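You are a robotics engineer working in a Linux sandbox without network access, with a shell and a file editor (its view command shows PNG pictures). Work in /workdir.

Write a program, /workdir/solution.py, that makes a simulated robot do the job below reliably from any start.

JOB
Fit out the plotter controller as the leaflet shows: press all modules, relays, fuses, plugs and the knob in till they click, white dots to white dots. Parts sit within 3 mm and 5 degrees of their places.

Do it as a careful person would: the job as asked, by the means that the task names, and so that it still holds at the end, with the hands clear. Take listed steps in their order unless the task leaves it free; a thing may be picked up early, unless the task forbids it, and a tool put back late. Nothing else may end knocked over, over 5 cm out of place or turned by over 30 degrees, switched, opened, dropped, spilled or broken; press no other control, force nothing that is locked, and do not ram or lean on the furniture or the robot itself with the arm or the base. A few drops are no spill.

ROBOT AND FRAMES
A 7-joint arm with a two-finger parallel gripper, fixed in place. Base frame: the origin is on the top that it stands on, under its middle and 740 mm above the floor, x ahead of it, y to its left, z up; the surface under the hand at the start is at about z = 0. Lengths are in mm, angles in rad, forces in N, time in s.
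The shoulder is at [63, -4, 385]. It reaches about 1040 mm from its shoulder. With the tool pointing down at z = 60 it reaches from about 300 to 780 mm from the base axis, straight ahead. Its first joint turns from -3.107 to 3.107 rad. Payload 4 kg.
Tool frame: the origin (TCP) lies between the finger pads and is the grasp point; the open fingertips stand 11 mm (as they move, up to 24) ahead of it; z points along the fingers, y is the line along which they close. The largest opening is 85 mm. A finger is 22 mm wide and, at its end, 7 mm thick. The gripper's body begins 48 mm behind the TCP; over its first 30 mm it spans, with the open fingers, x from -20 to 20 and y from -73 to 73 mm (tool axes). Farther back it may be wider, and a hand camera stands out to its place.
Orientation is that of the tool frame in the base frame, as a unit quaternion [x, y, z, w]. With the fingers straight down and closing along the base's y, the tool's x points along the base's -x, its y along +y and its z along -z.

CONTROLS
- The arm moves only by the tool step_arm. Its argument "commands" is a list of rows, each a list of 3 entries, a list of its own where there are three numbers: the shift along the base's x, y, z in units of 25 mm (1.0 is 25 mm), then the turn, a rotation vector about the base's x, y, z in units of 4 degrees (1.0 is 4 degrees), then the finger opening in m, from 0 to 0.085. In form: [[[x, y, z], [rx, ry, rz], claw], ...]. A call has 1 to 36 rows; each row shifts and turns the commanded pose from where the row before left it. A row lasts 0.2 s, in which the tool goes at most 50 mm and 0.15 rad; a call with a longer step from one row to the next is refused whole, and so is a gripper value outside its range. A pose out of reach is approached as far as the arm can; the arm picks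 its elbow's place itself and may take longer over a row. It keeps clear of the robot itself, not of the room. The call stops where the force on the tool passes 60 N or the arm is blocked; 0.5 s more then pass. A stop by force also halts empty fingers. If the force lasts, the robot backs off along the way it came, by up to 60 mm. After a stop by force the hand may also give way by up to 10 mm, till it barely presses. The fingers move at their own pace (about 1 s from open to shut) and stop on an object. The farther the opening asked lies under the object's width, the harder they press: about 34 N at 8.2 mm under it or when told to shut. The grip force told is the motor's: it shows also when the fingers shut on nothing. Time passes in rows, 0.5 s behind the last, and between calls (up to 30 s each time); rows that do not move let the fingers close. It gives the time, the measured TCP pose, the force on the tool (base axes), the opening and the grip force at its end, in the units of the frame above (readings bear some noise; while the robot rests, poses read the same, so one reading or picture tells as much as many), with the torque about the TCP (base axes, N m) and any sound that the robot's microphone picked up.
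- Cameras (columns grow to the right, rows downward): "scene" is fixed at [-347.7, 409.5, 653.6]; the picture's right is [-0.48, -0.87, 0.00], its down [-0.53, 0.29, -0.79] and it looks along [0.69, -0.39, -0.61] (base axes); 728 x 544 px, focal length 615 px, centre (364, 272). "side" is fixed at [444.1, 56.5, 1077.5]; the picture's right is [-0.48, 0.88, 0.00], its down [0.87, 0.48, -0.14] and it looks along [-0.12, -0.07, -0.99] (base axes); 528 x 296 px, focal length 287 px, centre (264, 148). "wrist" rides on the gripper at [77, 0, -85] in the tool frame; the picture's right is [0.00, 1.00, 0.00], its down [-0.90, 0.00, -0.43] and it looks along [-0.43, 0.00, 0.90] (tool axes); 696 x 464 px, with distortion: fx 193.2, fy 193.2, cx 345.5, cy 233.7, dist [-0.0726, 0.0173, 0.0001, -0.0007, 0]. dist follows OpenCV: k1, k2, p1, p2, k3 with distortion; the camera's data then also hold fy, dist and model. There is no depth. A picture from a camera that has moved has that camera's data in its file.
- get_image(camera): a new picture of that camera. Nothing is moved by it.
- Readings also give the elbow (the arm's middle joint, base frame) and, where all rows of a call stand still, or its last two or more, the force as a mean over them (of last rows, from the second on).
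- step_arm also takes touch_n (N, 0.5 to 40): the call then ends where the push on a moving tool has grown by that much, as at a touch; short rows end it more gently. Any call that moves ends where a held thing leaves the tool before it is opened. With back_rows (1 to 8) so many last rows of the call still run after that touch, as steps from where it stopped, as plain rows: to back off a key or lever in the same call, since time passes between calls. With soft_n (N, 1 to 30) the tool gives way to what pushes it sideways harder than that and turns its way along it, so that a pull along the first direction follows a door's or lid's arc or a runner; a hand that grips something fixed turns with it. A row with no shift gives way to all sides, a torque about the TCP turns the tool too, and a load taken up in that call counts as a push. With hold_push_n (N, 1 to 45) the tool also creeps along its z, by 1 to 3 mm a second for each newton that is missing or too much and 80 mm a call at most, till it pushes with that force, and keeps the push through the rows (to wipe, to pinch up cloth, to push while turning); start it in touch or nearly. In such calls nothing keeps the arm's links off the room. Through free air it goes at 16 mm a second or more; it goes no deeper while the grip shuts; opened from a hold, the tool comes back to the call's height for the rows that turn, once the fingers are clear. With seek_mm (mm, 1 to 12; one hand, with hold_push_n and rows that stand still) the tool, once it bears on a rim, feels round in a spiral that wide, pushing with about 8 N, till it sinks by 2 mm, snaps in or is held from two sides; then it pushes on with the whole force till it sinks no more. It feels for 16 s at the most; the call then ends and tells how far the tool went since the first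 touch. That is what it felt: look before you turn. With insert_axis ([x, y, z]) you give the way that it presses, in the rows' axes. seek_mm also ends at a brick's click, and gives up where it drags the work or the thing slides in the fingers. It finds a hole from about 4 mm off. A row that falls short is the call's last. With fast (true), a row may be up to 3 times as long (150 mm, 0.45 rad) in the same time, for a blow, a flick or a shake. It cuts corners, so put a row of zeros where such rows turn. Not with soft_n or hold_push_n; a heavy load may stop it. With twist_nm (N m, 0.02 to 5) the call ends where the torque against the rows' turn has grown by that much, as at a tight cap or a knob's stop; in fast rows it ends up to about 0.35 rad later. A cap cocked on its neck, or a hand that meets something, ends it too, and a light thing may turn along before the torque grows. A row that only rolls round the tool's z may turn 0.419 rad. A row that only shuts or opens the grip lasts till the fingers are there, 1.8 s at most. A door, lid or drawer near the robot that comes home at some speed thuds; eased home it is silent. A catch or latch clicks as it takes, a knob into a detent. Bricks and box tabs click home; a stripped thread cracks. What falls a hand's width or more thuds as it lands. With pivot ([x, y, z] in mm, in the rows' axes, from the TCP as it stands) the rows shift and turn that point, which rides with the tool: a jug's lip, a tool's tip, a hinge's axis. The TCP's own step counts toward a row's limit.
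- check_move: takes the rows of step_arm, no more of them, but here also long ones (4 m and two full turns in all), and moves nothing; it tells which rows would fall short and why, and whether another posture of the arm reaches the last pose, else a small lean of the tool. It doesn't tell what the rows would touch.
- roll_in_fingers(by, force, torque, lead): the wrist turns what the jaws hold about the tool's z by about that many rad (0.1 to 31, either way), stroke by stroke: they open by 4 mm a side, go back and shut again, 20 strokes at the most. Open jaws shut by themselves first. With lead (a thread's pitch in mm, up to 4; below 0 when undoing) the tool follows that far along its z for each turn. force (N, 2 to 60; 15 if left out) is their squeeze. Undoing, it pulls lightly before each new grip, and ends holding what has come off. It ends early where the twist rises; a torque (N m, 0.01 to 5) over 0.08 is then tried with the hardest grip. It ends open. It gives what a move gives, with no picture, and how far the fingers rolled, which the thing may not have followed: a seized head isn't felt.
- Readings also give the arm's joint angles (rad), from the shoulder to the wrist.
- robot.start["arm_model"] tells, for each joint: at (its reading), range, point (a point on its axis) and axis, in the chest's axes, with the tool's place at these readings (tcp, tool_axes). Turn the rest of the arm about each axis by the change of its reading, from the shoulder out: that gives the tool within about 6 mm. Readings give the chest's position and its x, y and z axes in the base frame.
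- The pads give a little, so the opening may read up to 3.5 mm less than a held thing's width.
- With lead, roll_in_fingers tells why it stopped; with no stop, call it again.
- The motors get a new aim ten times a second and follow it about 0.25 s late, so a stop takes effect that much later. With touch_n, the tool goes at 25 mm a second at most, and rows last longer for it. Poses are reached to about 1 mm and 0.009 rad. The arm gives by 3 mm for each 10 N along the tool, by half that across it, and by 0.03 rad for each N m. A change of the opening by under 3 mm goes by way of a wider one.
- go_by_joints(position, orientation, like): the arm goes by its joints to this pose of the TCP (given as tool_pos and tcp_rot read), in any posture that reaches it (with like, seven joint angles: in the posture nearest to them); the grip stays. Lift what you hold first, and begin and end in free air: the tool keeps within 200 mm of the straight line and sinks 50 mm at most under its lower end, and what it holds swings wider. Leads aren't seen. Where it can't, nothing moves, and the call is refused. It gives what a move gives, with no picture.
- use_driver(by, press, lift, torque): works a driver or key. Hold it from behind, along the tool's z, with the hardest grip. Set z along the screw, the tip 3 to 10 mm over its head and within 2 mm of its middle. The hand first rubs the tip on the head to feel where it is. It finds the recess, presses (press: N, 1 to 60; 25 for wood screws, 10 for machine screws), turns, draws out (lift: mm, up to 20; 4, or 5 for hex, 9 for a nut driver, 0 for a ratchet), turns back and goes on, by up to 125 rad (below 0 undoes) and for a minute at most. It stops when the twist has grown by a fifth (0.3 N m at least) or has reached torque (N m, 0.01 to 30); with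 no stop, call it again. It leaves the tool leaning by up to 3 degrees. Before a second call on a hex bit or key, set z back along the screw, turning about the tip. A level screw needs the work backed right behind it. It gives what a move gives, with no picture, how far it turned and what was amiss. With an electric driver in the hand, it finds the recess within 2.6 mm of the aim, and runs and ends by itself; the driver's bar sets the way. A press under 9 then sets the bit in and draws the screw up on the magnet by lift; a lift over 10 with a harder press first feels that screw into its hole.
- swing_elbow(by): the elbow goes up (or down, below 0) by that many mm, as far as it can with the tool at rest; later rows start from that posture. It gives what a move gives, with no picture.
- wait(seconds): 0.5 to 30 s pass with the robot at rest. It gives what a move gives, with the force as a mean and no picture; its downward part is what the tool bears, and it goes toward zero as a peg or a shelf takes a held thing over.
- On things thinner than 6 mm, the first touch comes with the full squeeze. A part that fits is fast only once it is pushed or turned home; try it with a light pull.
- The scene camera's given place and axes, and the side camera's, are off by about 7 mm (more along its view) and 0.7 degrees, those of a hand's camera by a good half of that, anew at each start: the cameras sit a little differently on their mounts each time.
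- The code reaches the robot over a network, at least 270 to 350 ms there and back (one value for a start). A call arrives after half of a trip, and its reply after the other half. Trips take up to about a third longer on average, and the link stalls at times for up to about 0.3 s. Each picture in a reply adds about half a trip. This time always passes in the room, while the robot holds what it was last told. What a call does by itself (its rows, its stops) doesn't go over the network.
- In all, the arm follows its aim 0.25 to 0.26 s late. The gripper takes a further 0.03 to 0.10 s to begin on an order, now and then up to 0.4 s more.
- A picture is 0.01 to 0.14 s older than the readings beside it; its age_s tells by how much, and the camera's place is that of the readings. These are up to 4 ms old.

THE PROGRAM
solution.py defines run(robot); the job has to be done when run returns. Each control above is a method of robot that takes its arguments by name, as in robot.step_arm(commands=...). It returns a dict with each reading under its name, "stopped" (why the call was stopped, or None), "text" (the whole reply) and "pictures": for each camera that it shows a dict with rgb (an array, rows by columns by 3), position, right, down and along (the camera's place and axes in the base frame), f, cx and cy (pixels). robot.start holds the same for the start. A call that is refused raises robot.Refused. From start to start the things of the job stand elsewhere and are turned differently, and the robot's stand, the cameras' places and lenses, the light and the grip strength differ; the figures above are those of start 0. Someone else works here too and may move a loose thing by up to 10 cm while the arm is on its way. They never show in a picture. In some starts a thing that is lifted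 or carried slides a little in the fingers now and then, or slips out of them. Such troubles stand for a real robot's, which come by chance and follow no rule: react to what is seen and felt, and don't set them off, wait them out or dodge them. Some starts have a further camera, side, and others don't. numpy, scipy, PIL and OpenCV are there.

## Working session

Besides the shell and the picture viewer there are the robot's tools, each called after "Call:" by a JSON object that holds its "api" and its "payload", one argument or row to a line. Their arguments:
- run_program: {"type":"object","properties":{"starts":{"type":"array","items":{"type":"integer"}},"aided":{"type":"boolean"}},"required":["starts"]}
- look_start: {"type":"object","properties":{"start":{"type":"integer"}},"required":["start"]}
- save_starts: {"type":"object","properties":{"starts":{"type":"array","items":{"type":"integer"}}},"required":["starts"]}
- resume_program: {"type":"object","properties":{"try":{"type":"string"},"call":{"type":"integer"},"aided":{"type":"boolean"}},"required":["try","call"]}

Start 0 reads:
time: 0.0
tool_pos: [450.6, 336.7, 270.4]
tcp_rot: [0.0, 1.0, 0.0, 0.0]
ft_force: [0.1, -0.2, 0.0]
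torque: [0.03, 0.02, 0.0]
grip_width: 85.2
finger_force: 0.0
joint angles: [0.59, 0.618, -0.197, 1.459, 0.129, 1.077, 2.328]
elbow: [265.5, 130.1, 726.9]
chest position: [0.2, 0.1, 384.7]
chest axes: [[1.0, 0.0, 0.0], [0.0, 1.0, 0.0], [0.0, 0.0, 1.0]]
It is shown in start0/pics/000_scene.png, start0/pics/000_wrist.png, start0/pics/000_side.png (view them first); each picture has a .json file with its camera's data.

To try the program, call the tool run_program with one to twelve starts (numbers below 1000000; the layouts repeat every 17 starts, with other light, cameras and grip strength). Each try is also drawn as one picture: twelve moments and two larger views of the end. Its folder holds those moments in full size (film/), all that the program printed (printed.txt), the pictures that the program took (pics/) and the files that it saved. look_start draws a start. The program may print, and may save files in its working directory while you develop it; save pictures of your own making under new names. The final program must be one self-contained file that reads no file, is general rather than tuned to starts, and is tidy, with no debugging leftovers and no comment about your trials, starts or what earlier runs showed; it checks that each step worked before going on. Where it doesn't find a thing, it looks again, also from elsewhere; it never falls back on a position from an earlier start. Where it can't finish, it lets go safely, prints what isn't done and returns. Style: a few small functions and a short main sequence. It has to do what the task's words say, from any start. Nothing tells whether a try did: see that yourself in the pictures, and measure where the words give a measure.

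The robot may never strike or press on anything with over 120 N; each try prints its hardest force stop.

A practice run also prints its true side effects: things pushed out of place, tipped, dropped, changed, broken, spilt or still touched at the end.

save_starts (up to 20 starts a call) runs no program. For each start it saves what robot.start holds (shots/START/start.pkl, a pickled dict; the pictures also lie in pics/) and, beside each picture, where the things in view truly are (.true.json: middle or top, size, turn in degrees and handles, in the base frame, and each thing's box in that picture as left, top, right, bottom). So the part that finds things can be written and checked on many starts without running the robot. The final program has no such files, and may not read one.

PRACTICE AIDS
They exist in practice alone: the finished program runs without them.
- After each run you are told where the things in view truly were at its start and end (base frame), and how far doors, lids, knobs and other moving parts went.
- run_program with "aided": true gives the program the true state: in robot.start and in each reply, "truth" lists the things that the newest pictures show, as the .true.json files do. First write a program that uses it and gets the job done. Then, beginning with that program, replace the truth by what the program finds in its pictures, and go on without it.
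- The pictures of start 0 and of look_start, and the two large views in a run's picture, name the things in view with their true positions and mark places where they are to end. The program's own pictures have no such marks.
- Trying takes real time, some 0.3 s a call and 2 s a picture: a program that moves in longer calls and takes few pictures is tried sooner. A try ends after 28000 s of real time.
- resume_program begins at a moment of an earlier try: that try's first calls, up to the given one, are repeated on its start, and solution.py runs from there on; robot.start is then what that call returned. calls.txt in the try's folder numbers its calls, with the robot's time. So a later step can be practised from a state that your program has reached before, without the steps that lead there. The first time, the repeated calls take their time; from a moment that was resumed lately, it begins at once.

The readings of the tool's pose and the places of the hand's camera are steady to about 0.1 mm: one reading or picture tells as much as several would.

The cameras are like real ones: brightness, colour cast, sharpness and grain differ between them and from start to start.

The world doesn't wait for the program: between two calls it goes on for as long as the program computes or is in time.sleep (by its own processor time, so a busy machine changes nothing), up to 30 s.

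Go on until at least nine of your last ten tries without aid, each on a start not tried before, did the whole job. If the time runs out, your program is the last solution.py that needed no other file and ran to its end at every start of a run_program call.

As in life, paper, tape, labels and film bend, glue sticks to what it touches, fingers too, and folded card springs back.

```bash
cd /workdir; ls -laR . | head -50; cat start0/pics/*.json; nproc; free -g; python3 -V
```

```text
.:
total 16
drwxr-xr-x  4 agent agent 4096 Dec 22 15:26 .
drwxr-xr-x 22 root  root  4096 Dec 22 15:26 ..
drwxr-xr-x  2 agent agent 4096 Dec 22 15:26 pics
drwxr-xr-x  3 agent agent 4096 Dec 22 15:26 start0

./pics:
total 8
drwxr-xr-x 2 agent agent 4096 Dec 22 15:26 .
drwxr-xr-x 4 agent agent 4096 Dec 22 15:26 ..

./start0:
total 12
drwxr-xr-x 3 agent agent 4096 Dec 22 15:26 .
drwxr-xr-x 4 agent agent 4096 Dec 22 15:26 ..
drwxr-xr-x 2 agent agent 4096 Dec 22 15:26 pics

./start0/pics:
total 1172
drwxr-xr-x 2 agent agent   4096 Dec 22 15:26 .
drwxr-xr-x 3 agent agent   4096 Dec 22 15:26 ..
-rw-r--r-- 1 agent agent    196 Jan  1  1970 000_scene.json
-rw-r--r-- 1 agent agent 522217 Jan  1  1970 000_scene.png
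-rw-r--r-- 1 agent agent    195 Jan  1  1970 000_side.json
-rw-r--r-- 1 agent agent 224000 Jan  1  1970 000_side.png
-rw-r--r-- 1 agent agent    273 Jan  1  1970 000_wrist.json
-rw-r--r-- 1 agent agent 427215 Jan  1  1970 000_wrist.png
{"position": [-347.7, 409.5, 653.6], "right": [-0.4849, -0.8746, 0.0], "down": [-0.5316, 0.2947, -0.7941], "along": [0.6945, -0.385, -0.6078], "f": 614.8, "cx": 364.0, "cy": 272.0, "age_s": 0.077}{"position": [444.1, 56.5, 1077.5], "right": [-0.4835, 0.8753, 0.0], "down": [0.8673, 0.4791, -0.1352], "along": [-0.1183, -0.0654, -0.9908], "f": 286.7, "cx": 264.0, "cy": 148.0, "age_s": 0.112}{"position": [373.7, 336.6, 355.2], "right": [0.0001, 1.0, -0.0001], "down": [0.9025, -0.0001, 0.4307], "along": [0.4307, -0.0001, -0.9025], "f": 193.2, "cx": 345.5, "cy": 233.7, "fy": 193.2, "dist": [-0.0726, 0.0173, 0.0001, -0.0007, 0], "model": "radial", "age_s": 0.042}2
               total        used        free      shared  buff/cache   available
Mem:               3           0           3           0           0           3
Swap:              0           0           0
Python 3.13.15
```

View /workdir/start0/pics/000_scene.png

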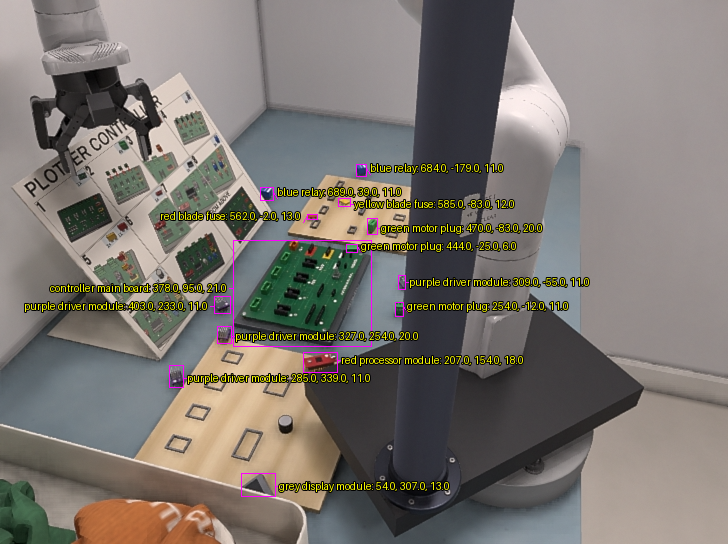

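View /workdir/start0/pics/000_wrist.png

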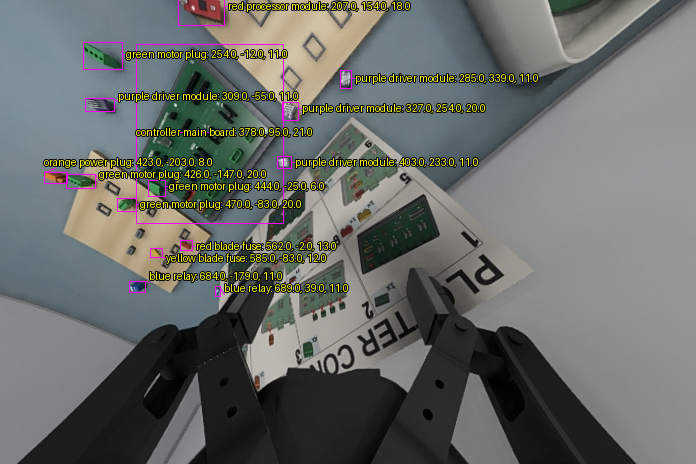

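View /workdir/start0/pics/000_side.png

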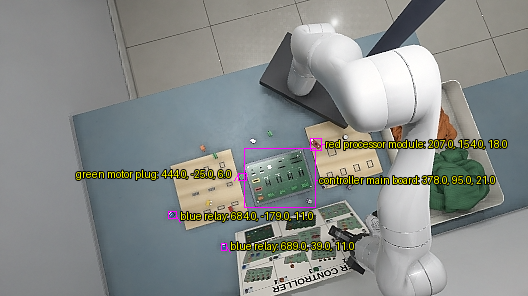

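Call:
{"api": "save_starts", "payload": {
  "starts": [0,1,2,3,4,5,6,7,8,9,10,11,12,13,14,15,16]
}}

```text
shots/0: start.pkl, pics/000_scene.true.json, pics/000_wrist.true.json, pics/000_side.true.json
shots/1: start.pkl, pics/000_scene.true.json, pics/000_wrist.true.json, pics/000_side.true.json
shots/2: start.pkl, pics/000_scene.true.json, pics/000_wrist.true.json, pics/000_side.true.json
shots/3: start.pkl, pics/000_scene.true.json, pics/000_wrist.true.json, pics/000_side.true.json
shots/4: start.pkl, pics/000_scene.true.json, pics/000_wrist.true.json, pics/000_side.true.json
shots/5: start.pkl, pics/000_scene.true.json, pics/000_wrist.true.json, pics/000_side.true.json
shots/6: start.pkl, pics/000_scene.true.json, pics/000_wrist.true.json, pics/000_side.true.json
shots/7: start.pkl, pics/000_scene.true.json, pics/000_wrist.true.json, pics/000_side.true.json
shots/8: start.pkl, pics/000_scene.true.json, pics/000_wrist.true.json, pics/000_side.true.json
shots/9: start.pkl, pics/000_scene.true.json, pics/000_wrist.true.json, pics/000_side.true.json
shots/10: start.pkl, pics/000_scene.true.json, pics/000_wrist.true.json, pics/000_side.true.json
shots/11: start.pkl, pics/000_scene.true.json, pics/000_wrist.true.json, pics/000_side.true.json
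shots/12: start.pkl, pics/000_scene.true.json, pics/000_wrist.true.json, pics/000_side.true.json
shots/13: start.pkl, pics/000_scene.true.json, pics/000_wrist.true.json, pics/000_side.true.json
shots/14: start.pkl, pics/000_scene.true.json, pics/000_wrist.true.json, pics/000_side.true.json
shots/15: start.pkl, pics/000_scene.true.json, pics/000_wrist.true.json, pics/000_side.true.json
shots/16: start.pkl, pics/000_scene.true.json, pics/000_wrist.true.json, pics/000_side.true.json
```

```bash
cd /workdir; ls shots/0/pics; for c in scene wrist side; do cat shots/0/pics/000_$c.true.json; echo; done; python3 -c "
import pickle
d=pickle.load(open('shots/0/start.pkl','rb'))
for k,v in d.items():
    if k=='pictures':
        for c,p in v.items(): print(c,{a:(b if a!='rgb' else b.shape) for a,b in p.items()})
    else: print(k,v)
"; pip list 2>/dev/null; which gcc g++ cc
```

```text
000_scene.json
000_scene.png
000_scene.true.json
000_side.json
000_side.png
000_side.true.json
000_wrist.json
000_wrist.png
000_wrist.true.json
{"time_s": 0.0, "things": [{"name": "controller main board", "centre": [378.0, 95.0, 21.0], "size": [230.0, 160.0, 42.0], "yaw": -45.0, "tilt": 0, "foot_top_z": [0.0, 42.0], "box": [233, 240, 371, 346]}, {"name": "purple driver module", "centre": [285.0, 339.0, 11.0], "size": [15.0, 21.0, 22.0], "yaw": -96.0, "tilt": 0, "foot_top_z": [0.0, 22.0], "box": [169, 365, 183, 387]}, {"name": "purple driver module", "centre": [327.0, 254.0, 20.0], "size": [15.0, 21.0, 22.0], "yaw": 57.0, "tilt": 0, "foot_top_z": [9.0, 31.0], "box": [217, 326, 231, 343]}, {"name": "purple driver module", "centre": [309.0, -55.0, 11.0], "size": [15.0, 21.0, 22.0], "yaw": -1.0, "tilt": 0, "foot_top_z": [0.0, 22.0], "box": [398, 275, 405, 289]}, {"name": "purple driver module", "centre":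 [403.0, 233.0, 11.0], "size": [15.0, 21.0, 22.0], "yaw": 6.0, "tilt": 0, "foot_top_z": [0.0, 22.0], "box": [214, 296, 230, 313]}, {"name": "green motor plug", "centre": [254.0, -12.0, 11.0], "size": [20.0, 12.0, 22.0], "yaw": -122.0, "tilt": 0, "foot_top_z": [0.0, 22.0], "box": [395, 302, 403, 316]}, {"name": "green motor plug", "centre": [470.0, -83.0, 20.0], "size": [20.0, 12.0, 22.0], "yaw": 125.0, "tilt": 0, "foot_top_z": [9.0, 31.0], "box": [367, 218, 377, 234]}, {"name": "green motor plug", "centre": [444.0, -25.0, 6.0], "size": [20.0, 12.0, 22.0], "yaw": -118.0, "tilt": 90, "foot_top_z": [0.0, 12.0], "box": [346, 244, 357, 252]}, {"name": "green motor plug", "centre": [426.0, -147.0, 20.0], "size": [20.0, 12.0, 22.0], "yaw": -123.0, "tilt": 0, "foot_top_z": [9.0, 31.0]}, {"name": "orange power plug", "centre": [423.0, -203.0, 8.0], "size": [15.0, 12.0, 22.0], "yaw": -145.0, "tilt": 90, "foot_top_z": [0.0, 15.0]}, {"name": "red blade fuse", "centre": [562.0, -2.0, 13.0], "size": [19.0, 5.0, 19.0], "yaw": 57.0, "tilt": 101, "foot_top_z": [9.0, 18.0], "box": [307, 214, 317, 219]}, {"name": "yellow blade fuse", "centre": [585.0, -83.0, 12.0], "size": [19.0, 5.0, 19.0], "yaw": 17.0, "tilt": 90, "foot_top_z": [9.0, 14.0], "box": [338, 198, 350, 206]}, {"name": "blue relay", "centre": [689.0, 39.0, 11.0], "size": [15.0, 19.0, 22.0], "yaw": 132.0, "tilt": 0, "foot_top_z": [0.0, 22.0], "box": [260, 187, 273, 200]}, {"name": "blue relay", "centre": [684.0, -179.0, 11.0], "size": [15.0, 19.0, 22.0], "yaw": 168.0, "tilt": 0, "foot_top_z": [0.0, 22.0], "box": [356, 164, 366, 176]}, {"name": "red processor module", "centre": [207.0, 154.0, 18.0], "size": [46.0, 18.0, 18.0], "yaw": 77.0, "tilt": 0, "foot_top_z": [9.0, 27.0], "box": [303, 352, 337, 372]}, {"name": "grey display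 module", "centre": [54.0, 307.0, 13.0], "size": [40.0, 28.0, 16.0], "yaw": 3.0, "tilt": 23, "foot_top_z": [-2.0, 28.0], "box": [241, 473, 275, 496]}]}
{"time_s": 0.0, "things": [{"name": "controller main board", "centre": [378.0, 95.0, 21.0], "size": [230.0, 160.0, 42.0], "yaw": -45.0, "tilt": 0, "foot_top_z": [0.0, 42.0], "box": [136, 44, 283, 223]}, {"name": "purple driver module", "centre": [285.0, 339.0, 11.0], "size": [15.0, 21.0, 22.0], "yaw": -96.0, "tilt": 0, "foot_top_z": [0.0, 22.0], "box": [340, 70, 351, 88]}, {"name": "purple driver module", "centre": [327.0, 254.0, 20.0], "size": [15.0, 21.0, 22.0], "yaw": 57.0, "tilt": 0, "foot_top_z": [9.0, 31.0], "box": [282, 102, 298, 120]}, {"name": "purple driver module", "centre": [309.0, -55.0, 11.0], "size": [15.0, 21.0, 22.0], "yaw": -1.0, "tilt": 0, "foot_top_z": [0.0, 22.0], "box": [85, 98, 114, 111]}, {"name": "purple driver module", "centre": [403.0, 233.0, 11.0], "size": [15.0, 21.0, 22.0], "yaw": 6.0, "tilt": 0, "foot_top_z": [0.0, 22.0], "box": [277, 156, 291, 168]}, {"name": "green motor plug", "centre": [254.0, -12.0, 11.0], "size": [20.0, 12.0, 22.0], "yaw": -122.0, "tilt": 0, "foot_top_z": [0.0, 22.0], "box": [83, 42, 122, 69]}, {"name": "green motor plug", "centre": [470.0, -83.0, 20.0], "size": [20.0, 12.0, 22.0], "yaw": 125.0, "tilt": 0, "foot_top_z": [9.0, 31.0], "box": [117, 198, 136, 211]}, {"name": "green motor plug", "centre": [444.0, -25.0, 6.0], "size": [20.0, 12.0, 22.0], "yaw": -118.0, "tilt": 90, "foot_top_z": [0.0, 12.0], "box": [148, 180, 165, 196]}, {"name": "green motor plug", "centre": [426.0, -147.0, 20.0], "size": [20.0, 12.0, 22.0], "yaw": -123.0, "tilt": 0, "foot_top_z": [9.0, 31.0], "box": [66, 174, 95, 188]}, {"name": "orange power plug", "centre": [423.0, -203.0, 8.0], "size": [15.0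, 12.0, 22.0], "yaw": -145.0, "tilt": 90, "foot_top_z": [0.0, 15.0], "box": [44, 172, 67, 183]}, {"name": "red blade fuse", "centre": [562.0, -2.0, 13.0], "size": [19.0, 5.0, 19.0], "yaw": 57.0, "tilt": 101, "foot_top_z": [9.0, 18.0], "box": [180, 240, 192, 250]}, {"name": "yellow blade fuse", "centre": [585.0, -83.0, 12.0], "size": [19.0, 5.0, 19.0], "yaw": 17.0, "tilt": 90, "foot_top_z": [9.0, 14.0], "box": [150, 248, 162, 257]}, {"name": "blue relay", "centre": [689.0, 39.0, 11.0], "size": [15.0, 19.0, 22.0], "yaw": 132.0, "tilt": 0, "foot_top_z": [0.0, 22.0], "box": [215, 286, 220, 296]}, {"name": "blue relay", "centre": [684.0, -179.0, 11.0], "size": [15.0, 19.0, 22.0], "yaw": 168.0, "tilt": 0, "foot_top_z": [0.0, 22.0], "box": [129, 281, 145, 292]}, {"name": "red processor module", "centre": [207.0, 154.0, 18.0], "size": [46.0, 18.0, 18.0], "yaw": 77.0, "tilt": 0, "foot_top_z": [9.0, 27.0], "box": [178, -12, 224, 25]}, {"name": "grey display module", "centre": [54.0, 307.0, 13.0], "size": [40.0, 28.0, 16.0], "yaw": 3.0, "tilt": 23, "foot_top_z": [-2.0, 28.0]}]}
{"time_s": 0.0, "things": [{"name": "controller main board", "centre": [378.0, 95.0, 21.0], "size": [230.0, 160.0, 42.0], "yaw": -45.0, "tilt": 0, "foot_top_z": [0.0, 42.0], "box": [244, 148, 315, 207]}, {"name": "purple driver module", "centre": [285.0, 339.0, 11.0], "size": [15.0, 21.0, 22.0], "yaw": -96.0, "tilt": 0, "foot_top_z": [0.0, 22.0]}, {"name": "purple driver module", "centre": [327.0, 254.0, 20.0], "size": [15.0, 21.0, 22.0], "yaw": 57.0, "tilt": 0, "foot_top_z": [9.0, 31.0]}, {"name": "purple driver module", "centre": [309.0, -55.0, 11.0], "size": [15.0, 21.0, 22.0], "yaw": -1.0, "tilt": 0, "foot_top_z": [0.0, 22.0]}, {"name": "purple driver module", "centre": [403.0, 233.0, 11.0], "size": [15.0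, 21.0, 22.0], "yaw": 6.0, "tilt": 0, "foot_top_z": [0.0, 22.0]}, {"name": "green motor plug", "centre": [254.0, -12.0, 11.0], "size": [20.0, 12.0, 22.0], "yaw": -122.0, "tilt": 0, "foot_top_z": [0.0, 22.0]}, {"name": "green motor plug", "centre": [470.0, -83.0, 20.0], "size": [20.0, 12.0, 22.0], "yaw": 125.0, "tilt": 0, "foot_top_z": [9.0, 31.0]}, {"name": "green motor plug", "centre": [444.0, -25.0, 6.0], "size": [20.0, 12.0, 22.0], "yaw": -118.0, "tilt": 90, "foot_top_z": [0.0, 12.0], "box": [238, 173, 246, 180]}, {"name": "green motor plug", "centre": [426.0, -147.0, 20.0], "size": [20.0, 12.0, 22.0], "yaw": -123.0, "tilt": 0, "foot_top_z": [9.0, 31.0]}, {"name": "orange power plug", "centre": [423.0, -203.0, 8.0], "size": [15.0, 12.0, 22.0], "yaw": -145.0, "tilt": 90, "foot_top_z": [0.0, 15.0]}, {"name": "red blade fuse", "centre": [562.0, -2.0, 13.0], "size": [19.0, 5.0, 19.0], "yaw": 57.0, "tilt": 101, "foot_top_z": [9.0, 18.0]}, {"name": "yellow blade fuse", "centre": [585.0, -83.0, 12.0], "size": [19.0, 5.0, 19.0], "yaw": 17.0, "tilt": 90, "foot_top_z": [9.0, 14.0]}, {"name": "blue relay", "centre": [689.0, 39.0, 11.0], "size": [15.0, 19.0, 22.0], "yaw": 132.0, "tilt": 0, "foot_top_z": [0.0, 22.0], "box": [221, 243, 226, 250]}, {"name": "blue relay", "centre": [684.0, -179.0, 11.0], "size": [15.0, 19.0, 22.0], "yaw": 168.0, "tilt": 0, "foot_top_z": [0.0, 22.0], "box": [168, 211, 176, 218]}, {"name": "red processor module", "centre": [207.0, 154.0, 18.0], "size": [46.0, 18.0, 18.0], "yaw": 77.0, "tilt": 0, "foot_top_z": [9.0, 27.0], "box": [310, 138, 321, 150]}, {"name": "grey display module", "centre": [54.0, 307.0, 13.0], "size": [40.0, 28.0, 16.0], "yaw": 3.0, "tilt": 23, "foot_top_z": [-2.0, 28.0]}]}
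stopped None
text time: 0.0
tool_pos: [450.6, 336.7, 270.4]
tcp_rot: [0.0, 1.0, 0.0, 0.0]
ft_force: [0.1, -0.2, 0.0]
torque: [0.03, 0.02, 0.0]
grip_width: 85.2
finger_force: 0.0
joint angles: [0.59, 0.618, -0.197, 1.459, 0.129, 1.077, 2.328]
elbow: [265.5, 130.1, 726.9]
chest position: [0.2, 0.1, 384.7]
chest axes: [[1.0, 0.0, 0.0], [0.0, 1.0, 0.0], [0.0, 0.0, 1.0]]
time 0.0
tool_pos [450.6, 336.7, 270.4]
tcp_rot [0.0, 1.0, 0.0, 0.0]
ft_force [0.1, -0.2, 0.0]
torque [0.03, 0.02, 0.0]
grip_width 85.2
finger_force 0.0
joint angles [0.59, 0.618, -0.197, 1.459, 0.129, 1.077, 2.328]
elbow [265.5, 130.1, 726.9]
chest position [0.2, 0.1, 384.7]
chest axes [[1.0, 0.0, 0.0], [0.0, 1.0, 0.0], [0.0, 0.0, 1.0]]
scene {'position': array([-347.7,  409.5,  653.6]), 'right': array([-0.4849, -0.8746,  0.    ]), 'down': array([-0.5316,  0.2947, -0.7941]), 'along': array([ 0.6945, -0.385 , -0.6078]), 'f': 614.8, 'cx': 364.0, 'cy': 272.0, 'age_s': 0.077, 'rgb': (544, 728, 3)}
wrist {'position': array([373.7, 336.6, 355.2]), 'right': array([ 1.e-04,  1.e+00, -1.e-04]), 'down': array([ 9.025e-01, -1.000e-04,  4.307e-01]), 'along': array([ 4.307e-01, -1.000e-04, -9.025e-01]), 'f': 193.2, 'cx': 345.5, 'cy': 233.7, 'fy': 193.2, 'dist': array([-0.0726,  0.0173,  0.0001, -0.0007,  0.    ]), 'model': 'radial', 'age_s': 0.042, 'rgb': (464, 696, 3)}
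side {'position': array([ 444.1,   56.5, 1077.5]), 'right': array([-0.4835,  0.8753,  0.    ]), 'down': array([ 0.8673,  0.4791, -0.1352]), 'along': array([-0.1183, -0.0654, -0.9908]), 'f': 286.7, 'cx': 264.0, 'cy': 148.0, 'age_s': 0.112, 'rgb': (296, 528, 3)}
arm_model {'at': [0.58992, 0.61854, -0.19757, 1.45892, 0.12968, 1.07687, 2.32809], 'range': [[-3.05433, 3.05433], [-2.19911, 2.19911], [-3.05433, 3.05433], [0.03491, 2.53073], [-3.05433, 3.05433], [-2.04204, 2.04204], [-3.05433, 3.05433]], 'point': [[60.0, 0.0, -128.3], [63.0, -4.5, 0.0], [167.9, 58.1, 171.4], [264.9, 130.6, 343.6], [386.7, 268.6, 245.5], [450.7, 336.5, 195.3], [450.5, 336.6, 27.8]], 'axis': [[0.0, 0.0, 1.0], [-0.5563, 0.831, 0.0], [-0.4818, -0.3226, -0.8147], [-0.6784, 0.7258, 0.1138], [-0.6049, -0.6398, 0.4741], [-0.7266, 0.687, 0.0], [0.0, 0.0, 1.0]], 'slides': [False, False, False, False, False, False, False], 'tcp': [450.5, 336.6, -114.2], 'tool_axes': [[-1.0, 0.0001, 0.0], [0.0001, 1.0, 0.0], [0.0, 0.0, -1.0]]}which: no gcc in (/usr/local/sbin:/usr/local/bin:/usr/sbin:/usr/bin:/sbin:/bin)
which: no g++ in (/usr/local/sbin:/usr/local/bin:/usr/sbin:/usr/bin:/sbin:/bin)
which: no cc in (/usr/local/sbin:/usr/local/bin:/usr/sbin:/usr/bin:/sbin:/bin)
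```

Call:
{"api": "look_start", "payload": {
  "start": 1
}}

```text
time: 0.0
tool_pos: [518.8, -161.5, 267.7]
tcp_rot: [0.0, 1.0, 0.0, 0.0]
ft_force: [-0.5, 0.6, 0.0]
torque: [0.01, 0.05, 0.01]
grip_width: 85.0
finger_force: 0.2
joint angles: [0.086, 0.613, 0.682, 1.597, -0.422, 1.084, -2.433]
elbow: [306.0, 14.3, 728.7]
chest position: [-0.1, 0.0, 384.8]
chest axes: [[1.0, 0.0, 0.0], [0.0, 1.0, 0.0], [0.0, 0.0, 1.0]]
pictures: runs/002_start1/pics/000_scene.png, runs/002_start1/pics/000_wrist.png, runs/002_start1/pics/000_side.png
```

View /workdir/runs/002_start1/pics/000_scene.png

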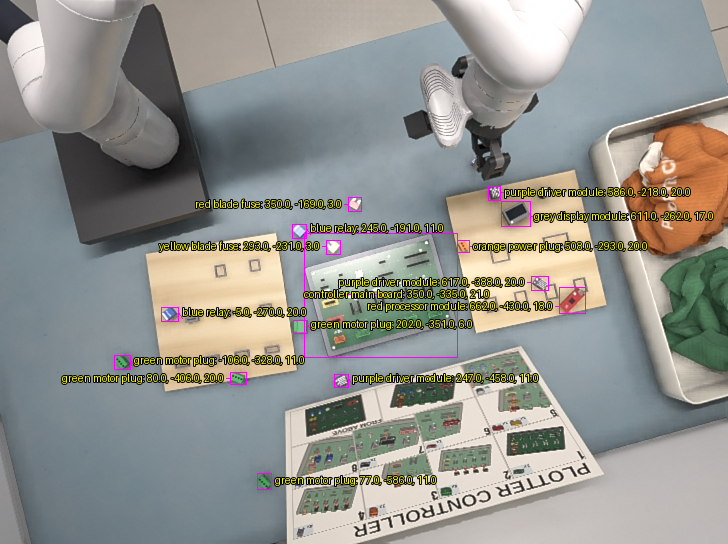

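View /workdir/runs/002_start1/pics/000_wrist.png

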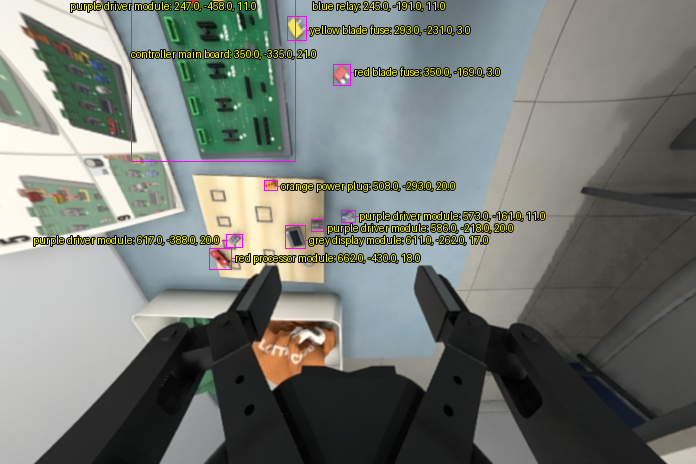

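```bash
cd /workdir; mkdir -p tmp; cat > mont.py <<'E'
import sys,cv2,numpy as np
def mont(ims,cols,scale=1.0,labels=None):
    h=max(i.shape[0] for i in ims);w=max(i.shape[1] for i in ims)
    h=int(h*scale);w=int(w*scale)
    rows=(len(ims)+cols-1)//cols
    M=np.zeros((rows*h,cols*w,3),np.uint8)
    for k,i in enumerate(ims):
        if i.ndim==2: i=cv2.cvtColor(i,cv2.COLOR_GRAY2BGR)
        if scale!=1: i=cv2.resize(i,(int(i.shape[1]*scale),int(i.shape[0]*scale)),interpolation=cv2.INTER_AREA if scale<1 else cv2.INTER_CUBIC)
        i=i.copy()
        if labels: cv2.putText(i,str(labels[k]),(3,12),0,0.42,(0,255,255),1)
        M[k//cols*h:k//cols*h+i.shape[0],k%cols*w:k%cols*w+i.shape[1]]=i
    return M
if __name__=='__main__':
    out,cols,scale=sys.argv[1],int(sys.argv[2]),float(sys.argv[3])
    fs=sys.argv[4:]
    cv2.imwrite(out,mont([cv2.imread(f) for f in fs],cols,scale,[f[-28:] for f in fs]))
E
python3 mont.py tmp/a.png 3 0.75 shots/{2,3,4,5,6,7,8,9,10}/pics/000_scene.png; python3 mont.py tmp/b.png 3 0.75 shots/{11,12,13,14,15,16}/pics/000_scene.png; ls $(python3 -c "import numpy,os;print(os.path.dirname(os.path.dirname(numpy.__file__)))"); lscpu | head -40
```

```text
OpenGL
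PIL
__pycache__
absl
absl_py-2.2.2.dist-info
etils
etils-1.12.0.dist-info
fsspec
fsspec-2024.12.0.dist-info
glfw
glfw-2.10.0.dist-info
importlib_resources
importlib_resources-6.4.4.dist-info
mujoco
mujoco-3.10.0.dist-info
mujoco.libs
numpy
numpy-2.3.5.dist-info
numpy.libs
pillow-12.3.0.dist-info
pillow.libs
pyopengl-3.1.10.dist-info
scipy
scipy-1.16.1.dist-info
scipy.libs
typing_extensions-4.15.0.dist-info
typing_extensions.py
zipp
zipp-3.21.0.dist-infobash: lscpu: command not found
```

View /workdir/tmp/a.png

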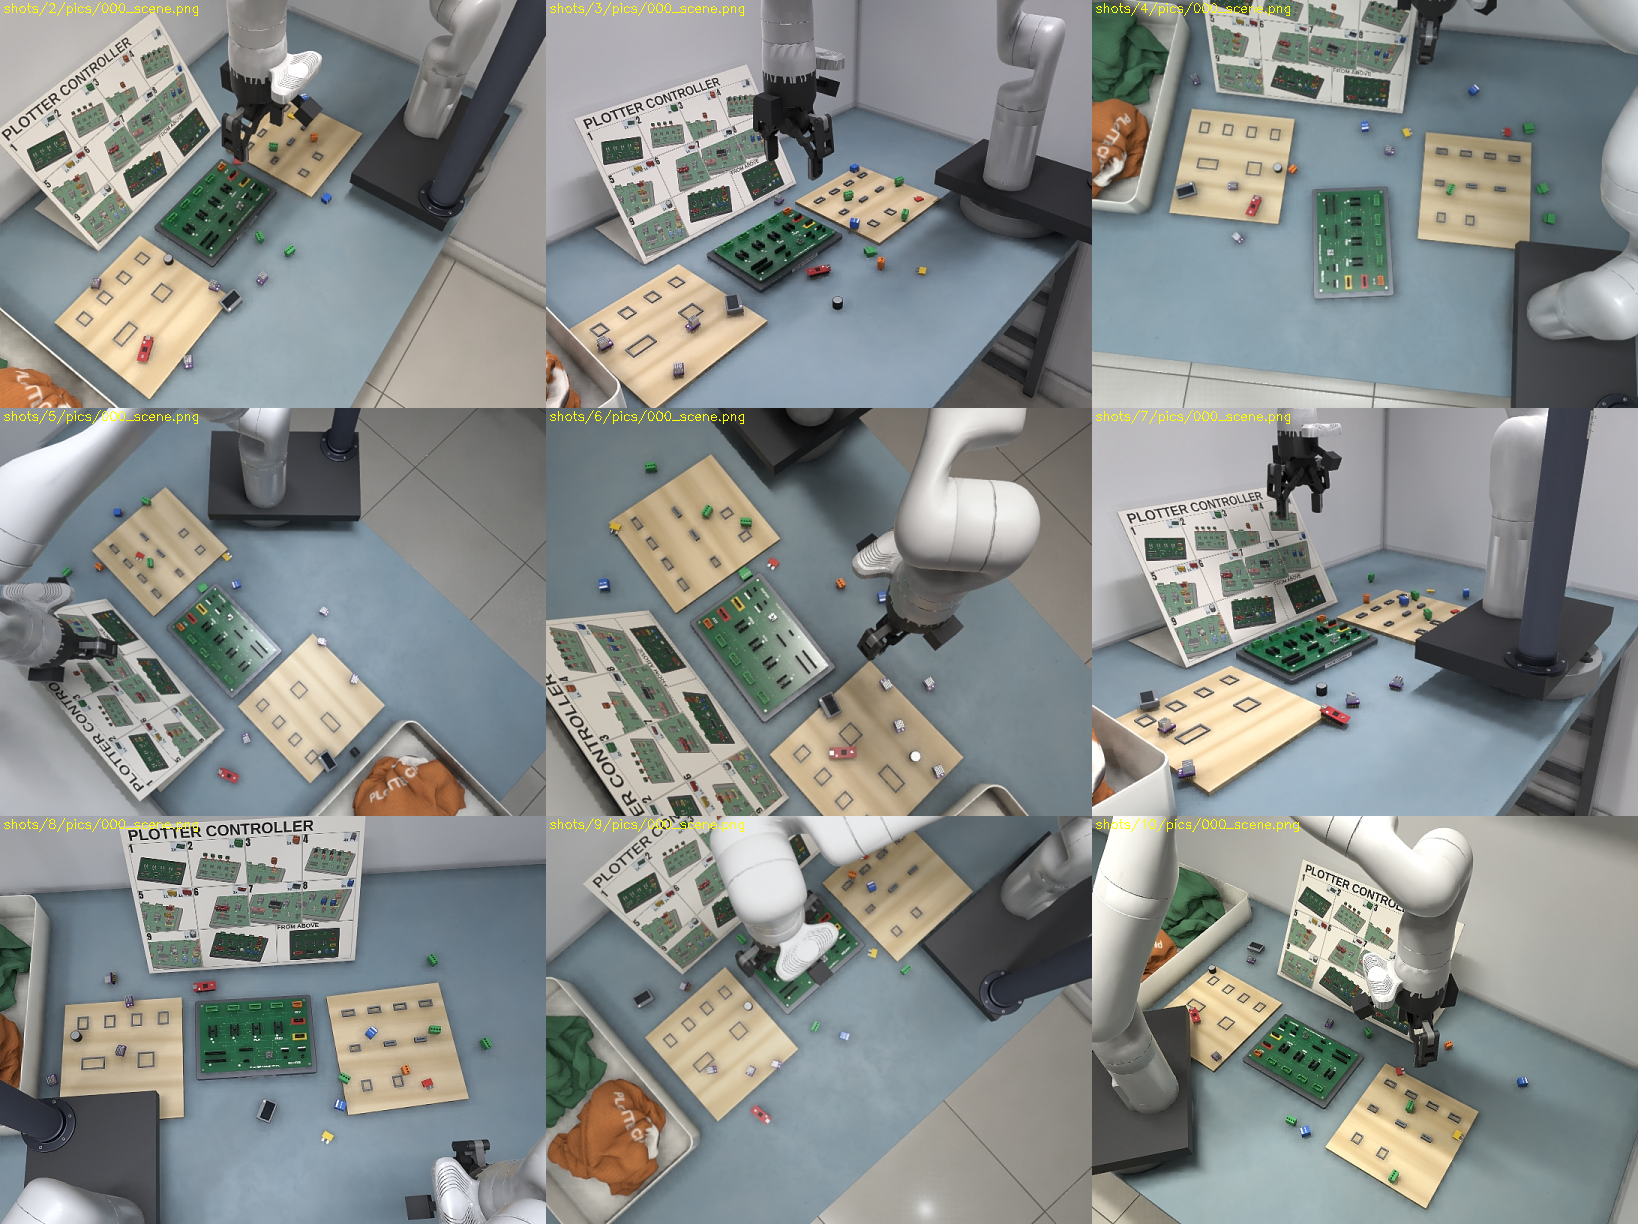

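View /workdir/tmp/b.png

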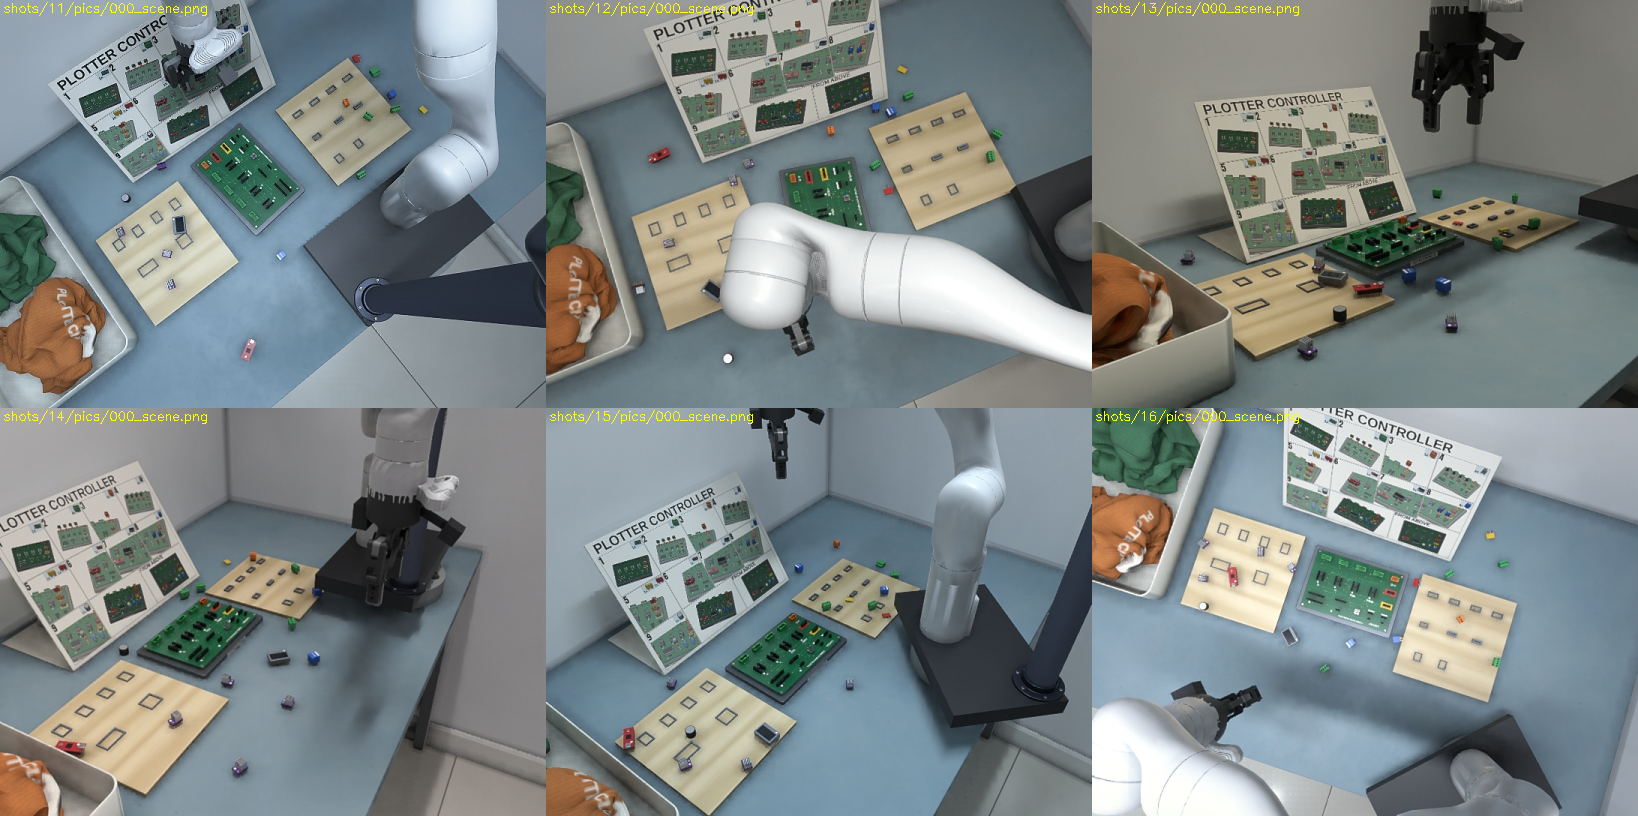

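```bash
cd /workdir; cat > geo.py <<'E'
import numpy as np, cv2, pickle, json
def load(s): return pickle.load(open(f'/workdir/shots/{s}/start.pkl','rb'))
def camR(p): return np.array([p['right'],p['down'],p['along']],float).T
def ray(p,uv):
    K=np.array([[p['f'],0,p['cx']],[0,p.get('fy',p['f']),p['cy']],[0,0,1]])
    d=np.array(p.get('dist',np.zeros(5)),float)
    n=cv2.undistortPoints(np.array(uv,float).reshape(-1,1,2),K,d).reshape(-1,2)
    return np.c_[n,np.ones(len(n))]@camR(p).T
def onz(p,uv,z=0):
    r=ray(p,uv);o=np.array(p['position']);return o+r*((z-o[2])/r[:,2])[:,None]
def tri(obs):
    A=np.zeros((3,3));b=np.zeros(3)
    for p,uv in obs:
        r=ray(p,uv)[0];r/=np.linalg.norm(r);M=np.eye(3)-np.outer(r,r);A+=M;b+=M@np.array(p['position'])
    return np.linalg.solve(A,b)
E
python3 -c "
from geo import *
np.set_printoptions(precision=1,suppress=True)
P=load(0)['pictures']
print(onz(P['scene'],[(159,360),(267,233),(48,333)]))
print(tri([(P['scene'],(11,185)),(P['wrist'],(532,266))]))
print(onz(P['wrist'],[(351,117)]))
for s in range(17):
    d=load(s);w=d['pictures']['wrist']
    print(s,d['tool_pos'],d['tcp_rot'],d['joint angles'],d['chest position'],list(d['pictures']),w['f'],w['fy'],w['cx'],w['cy'],list(w['dist']),w['rgb'].shape,d['pictures']['scene']['f'],w['position']-d['tool_pos'],w['along']*100)
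"
```

```text
[[359.  363.1   0. ]
 [595.9  98.    0. ]
 [500.5 498.8   0. ]]
[446.9 462.  267.3]
[[334.6 345.5   0. ]]
0 [450.6, 336.7, 270.4] [0.0, 1.0, 0.0, 0.0] [0.59, 0.618, -0.197, 1.459, 0.129, 1.077, 2.328] [0.2, 0.1, 384.7] ['scene', 'wrist', 'side'] 193.2 193.2 345.5 233.7 [np.float64(-0.0726), np.float64(0.0173), np.float64(0.0001), np.float64(-0.0007), np.float64(0.0)] (464, 696, 3) 614.8 [-76.9  -0.1  84.8] [ 43.1  -0.  -90.2]
1 [518.8, -161.5, 267.7] [0.0, 1.0, 0.0, 0.0] [0.086, 0.613, 0.682, 1.597, -0.422, 1.084, -2.433] [-0.1, 0.0, 384.8] ['scene', 'wrist', 'side'] 193.2 193.2 345.5 233.7 [np.float64(-0.0726), np.float64(0.0173), np.float64(0.0001), np.float64(-0.0007), np.float64(0.0)] (464, 696, 3) 609.5 [-76.8   0.1  84.5] [ 43.1   0.1 -90.2]
2 [209.2, 409.6, 330.1] [0.0, 1.0, 0.0, 0.0] [1.136, 0.377, -0.115, 1.648, 0.047, 1.121, 1.878] [-0.0, -0.1, 384.8] ['scene', 'wrist', 'side'] 193.2 193.2 345.5 233.7 [np.float64(-0.0726), np.float64(0.0173), np.float64(0.0001), np.float64(-0.0007), np.float64(0.0)] (464, 696, 3) 662.0 [-76.9   0.2  84.9] [ 43.1   0.1 -90.3]
3 [520.9, -155.4, 270.3] [0.0, 1.0, 0.0, 0.001] [0.122, 0.618, 0.723, 1.595, -0.445, 1.098, -2.426] [0.0, -0.1, 384.7] ['scene', 'wrist', 'side'] 193.2 193.2 345.5 233.7 [np.float64(-0.0726), np.float64(0.0173), np.float64(0.0001), np.float64(-0.0007), np.float64(0.0)] (464, 696, 3) 726.7 [-76.8   0.1  84.5] [ 43.2  -0.1 -90.2]
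4 [342.8, -421.8, 293.7] [0.0, 1.0, 0.0, 0.0] [-0.944, 0.562, 0.063, 1.461, -0.038, 1.119, -2.128] [0.0, 0.0, 384.8] ['scene', 'wrist', 'side'] 193.2 193.2 345.5 233.7 [np.float64(-0.0726), np.float64(0.0173), np.float64(0.0001), np.float64(-0.0007), np.float64(0.0)] (464, 696, 3) 711.2 [-77.    0.4  84.5] [ 43.    0.1 -90.3]
5 [465.3, -288.4, 326.6] [0.0, 1.0, 0.0, 0.0] [-0.387, 0.52, 0.374, 1.449, -0.195, 1.21, -2.354] [0.0, 0.1, 384.7] ['scene', 'wrist', 'side'] 193.2 193.2 345.5 233.7 [np.float64(-0.0726), np.float64(0.0173), np.float64(0.0001), np.float64(-0.0007), np.float64(0.0)] (464, 696, 3) 613.9 [-77.1   0.1  84.6] [ 43.    0.  -90.3]
6 [509.6, -189.0, 293.4] [0.0, 1.0, 0.0, 0.0] [0.023, 0.579, 0.679, 1.553, -0.387, 1.147, -2.403] [-0.1, 0.1, 384.6] ['scene', 'wrist', 'side'] 193.2 193.2 345.5 233.7 [np.float64(-0.0726), np.float64(0.0173), np.float64(0.0001), np.float64(-0.0007), np.float64(0.0)] (464, 696, 3) 747.3 [-77.    0.   84.8] [ 43.   -0.1 -90.3]
7 [448.4, 128.9, 250.8] [0.0, 1.0, 0.0, 0.0] [-0.171, 0.531, -0.702, 1.85, 0.426, 0.916, 2.414] [0.1, -0.0, 384.9] ['scene', 'wrist', 'side'] 193.2 193.2 345.5 233.7 [np.float64(-0.0726), np.float64(0.0173), np.float64(0.0001), np.float64(-0.0007), np.float64(0.0)] (464, 696, 3) 713.3 [-76.8   0.   84.7] [ 43.1  -0.2 -90.2]
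8 [543.5, -7.3, 294.0] [0.0, 1.0, 0.001, 0.002] [-0.578, 0.719, -0.984, 1.529, 0.621, 1.227, 2.637] [-0.1, -0.0, 384.8] ['scene', 'wrist', 'side'] 193.2 193.2 345.5 233.7 [np.float64(-0.0726), np.float64(0.0173), np.float64(0.0001), np.float64(-0.0007), np.float64(0.0)] (464, 696, 3) 738.3 [-76.9  -0.2  84.6] [ 43.4  -0.  -90.1]
9 [251.2, 450.7, 346.8] [0.0, 1.0, 0.0, 0.0] [1.112, 0.478, -0.087, 1.426, 0.042, 1.239, 1.939] [0.1, 0.1, 385.0] ['scene', 'wrist', 'side'] 193.2 193.2 345.5 233.7 [np.float64(-0.0726), np.float64(0.0173), np.float64(0.0001), np.float64(-0.0007), np.float64(0.0)] (464, 696, 3) 688.2 [-77.    0.   84.7] [ 43.1   0.1 -90.2]
10 [526.3, -134.8, 325.7] [0.0, 1.0, 0.0, 0.0] [0.237, 0.581, 0.859, 1.508, -0.452, 1.26, -2.463] [-0.1, 0.2, 384.7] ['scene', 'wrist', 'side'] 193.2 193.2 345.5 233.7 [np.float64(-0.0726), np.float64(0.0173), np.float64(0.0001), np.float64(-0.0007), np.float64(0.0)] (464, 696, 3) 682.0 [-76.7   0.   84.7] [ 43.   -0.1 -90.3]
11 [477.0, 179.9, 270.8] [0.0, 1.0, 0.0, 0.0] [-0.019, 0.572, -0.648, 1.674, 0.393, 1.028, 2.382] [-0.0, 0.1, 384.7] ['scene', 'wrist', 'side'] 193.2 193.2 345.5 233.7 [np.float64(-0.0726), np.float64(0.0173), np.float64(0.0001), np.float64(-0.0007), np.float64(0.0)] (464, 696, 3) 615.4 [-77.   -0.1  84.7] [ 43.1  -0.1 -90.3]
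12 [591.6, -67.5, 277.6] [0.0, 1.0, 0.0, 0.0] [0.314, 0.74, 0.819, 1.395, -0.548, 1.241, -2.594] [0.1, 0.2, 384.8] ['scene', 'wrist', 'side'] 193.2 193.2 345.5 233.7 [np.float64(-0.0726), np.float64(0.0173), np.float64(0.0001), np.float64(-0.0007), np.float64(0.0)] (464, 696, 3) 697.5 [-76.8  -0.2  84.7] [ 42.9   0.1 -90.3]
13 [166.8, 517.0, 264.0] [0.0, 1.0, 0.0, 0.0] [1.26, 0.651, -0.178, 1.419, 0.12, 1.082, 1.682] [0.1, 0.0, 384.7] ['scene', 'wrist', 'side'] 193.2 193.2 345.5 233.7 [np.float64(-0.0726), np.float64(0.0173), np.float64(0.0001), np.float64(-0.0007), np.float64(0.0)] (464, 696, 3) 747.3 [-76.9   0.1  84.7] [ 43.1   0.1 -90.2]
14 [-85.7, 452.0, 251.7] [-0.001, 1.0, 0.0, 0.0] [1.733, 0.562, -0.223, 1.637, 0.145, 0.958, 1.136] [-0.1, -0.0, 384.7] ['scene', 'wrist', 'side'] 193.2 193.2 345.5 233.7 [np.float64(-0.0726), np.float64(0.0173), np.float64(0.0001), np.float64(-0.0007), np.float64(0.0)] (464, 696, 3) 735.5 [-76.6  -0.1  84.8] [ 43.1   0.1 -90.2]
15 [350.2, -316.0, 333.9] [0.0, 1.0, 0.0, 0.0] [-0.784, 0.353, 0.063, 1.667, -0.024, 1.122, -2.286] [-0.1, -0.2, 384.8] ['scene', 'wrist', 'side'] 193.2 193.2 345.5 233.7 [np.float64(-0.0726), np.float64(0.0173), np.float64(0.0001), np.float64(-0.0007), np.float64(0.0)] (464, 696, 3) 651.7 [-76.9  -0.1  84.6] [ 43.    0.1 -90.3]
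16 [403.6, 331.0, 314.2] [0.0, 1.0, 0.0, 0.0] [0.661, 0.485, -0.157, 1.534, 0.08, 1.129, 2.307] [-0.1, -0.0, 385.0] ['scene', 'wrist', 'side'] 193.2 193.2 345.5 233.7 [np.float64(-0.0726), np.float64(0.0173), np.float64(0.0001), np.float64(-0.0007), np.float64(0.0)] (464, 696, 3) 608.9 [-77.    0.1  84.4] [ 42.9   0.  -90.3]
```

```bash
cd /workdir; cat > devlib.py <<'E'
import numpy as np, pickle, os
from scipy.spatial.transform import Rotation as Rot
DOWN=np.diag([-1.,1,-1])
def Rz(a): return Rot.from_rotvec([0,0,a]).as_matrix()
def Ry(a): return Rot.from_rotvec([0,a,0]).as_matrix()
def Rx(a): return Rot.from_rotvec([a,0,0]).as_matrix()
rad=np.radians
class Arm:
    def __init__(s,robot):
        s.r=robot;s.last=robot.start
        s.p=np.array(s.last['tool_pos'],float);s.R=Rot.from_quat(s.last['tcp_rot']).as_matrix();s.g=min(85,s.last['grip_width']);s.n=0
    def rows(s,p,R,g,v=40,w=0.14):
        d=p-s.p;rv=Rot.from_matrix(R@s.R.T).as_rotvec()
        n=int(max(1,np.ceil(np.linalg.norm(d)/v),np.ceil(np.linalg.norm(rv)/w)))
        return [[list(map(float,d/n/25)),list(map(float,np.degrees(rv)/n/4)),g/1000]]*n
    def go(s,p=None,R=None,g=None,v=40,w=0.14,show=False,**kw):
        p=s.p if p is None else np.array(p,float);R=s.R if R is None else R;g=s.g if g is None else g
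        rows=s.rows(p,R,g,v,w)
        for i in range(0,len(rows),36):
            s.last=s.r.step_arm(commands=rows[i:i+36],**kw)
            if s.last['stopped']: break
        s.g=g
        s.p=np.array(s.last['tool_pos'],float);s.R=Rot.from_quat(s.last['tcp_rot']).as_matrix()
        if show: print(s.last['text'],list(s.last),list(s.last.get('pictures',{})))
        else: print('go',p.round(1),'err',(s.p-p).round(2),np.degrees(Rot.from_matrix(s.R@R.T).as_rotvec()).round(2),'F',s.last['ft_force'],'T',s.last['torque'],'g',s.last['grip_width'],s.last['finger_force'],s.last['stopped'],s.last.get('sound',''),'t',s.last['time'],s.last['joint angles'])
        return s.last
    def shot(s,tag='',cam='wrist'):
        r=s.r.get_image(camera=cam)
        pickle.dump(r,open(f'shot{s.n:03d}{tag}.pkl','wb'));s.n+=1
        return r
E
cat > body.py <<'E'
def run(robot):
    print(os.getcwd(),[a for a in dir(robot) if not a.startswith('_')])
    a=Arm(robot)
    a.go([380,200,330],Rz(rad(45))@DOWN,show=True)
    r=a.shot();print(r['text'],list(r))
    c=np.array([518,280,133.]);n=np.array([-.72*.87,-.69*.87,.49]);u=np.array([.69,-.72,0]);v=np.array([.72*.49,.69*.49,.87])
    R=Rz(rad(44))@Ry(rad(-45))@DOWN
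    a.go(c+n*130+v*60,R,g=85);a.shot()
    for dv in (140,60,0):
        for du in (-120,0,120):
            a.go(c+n*45+u*du+v*dv,R);a.shot()
    a.go(c+n*150+v*60,R)
    R=Rz(rad(45))@DOWN
    b=np.array([378,95,0.]);f=np.array([.707,.707,0]);u=np.array([.707,-.707,0])
    a.go(b+f*50+[0,0,120],R);a.shot()
    a.go(b+f*60+[0,0,70],R);a.shot()
    for du in (-60,60):
        for df in (10,80):
            a.go(b+f*df+u*du+[0,0,60],R);a.shot()
    a.go(b+f*50+[0,0,120],R)
    for g in (60,40,30,20,10,0):
        a.go(g=g);a.shot()
E
cat devlib.py body.py > solution.py
```

```text
(no output)
```

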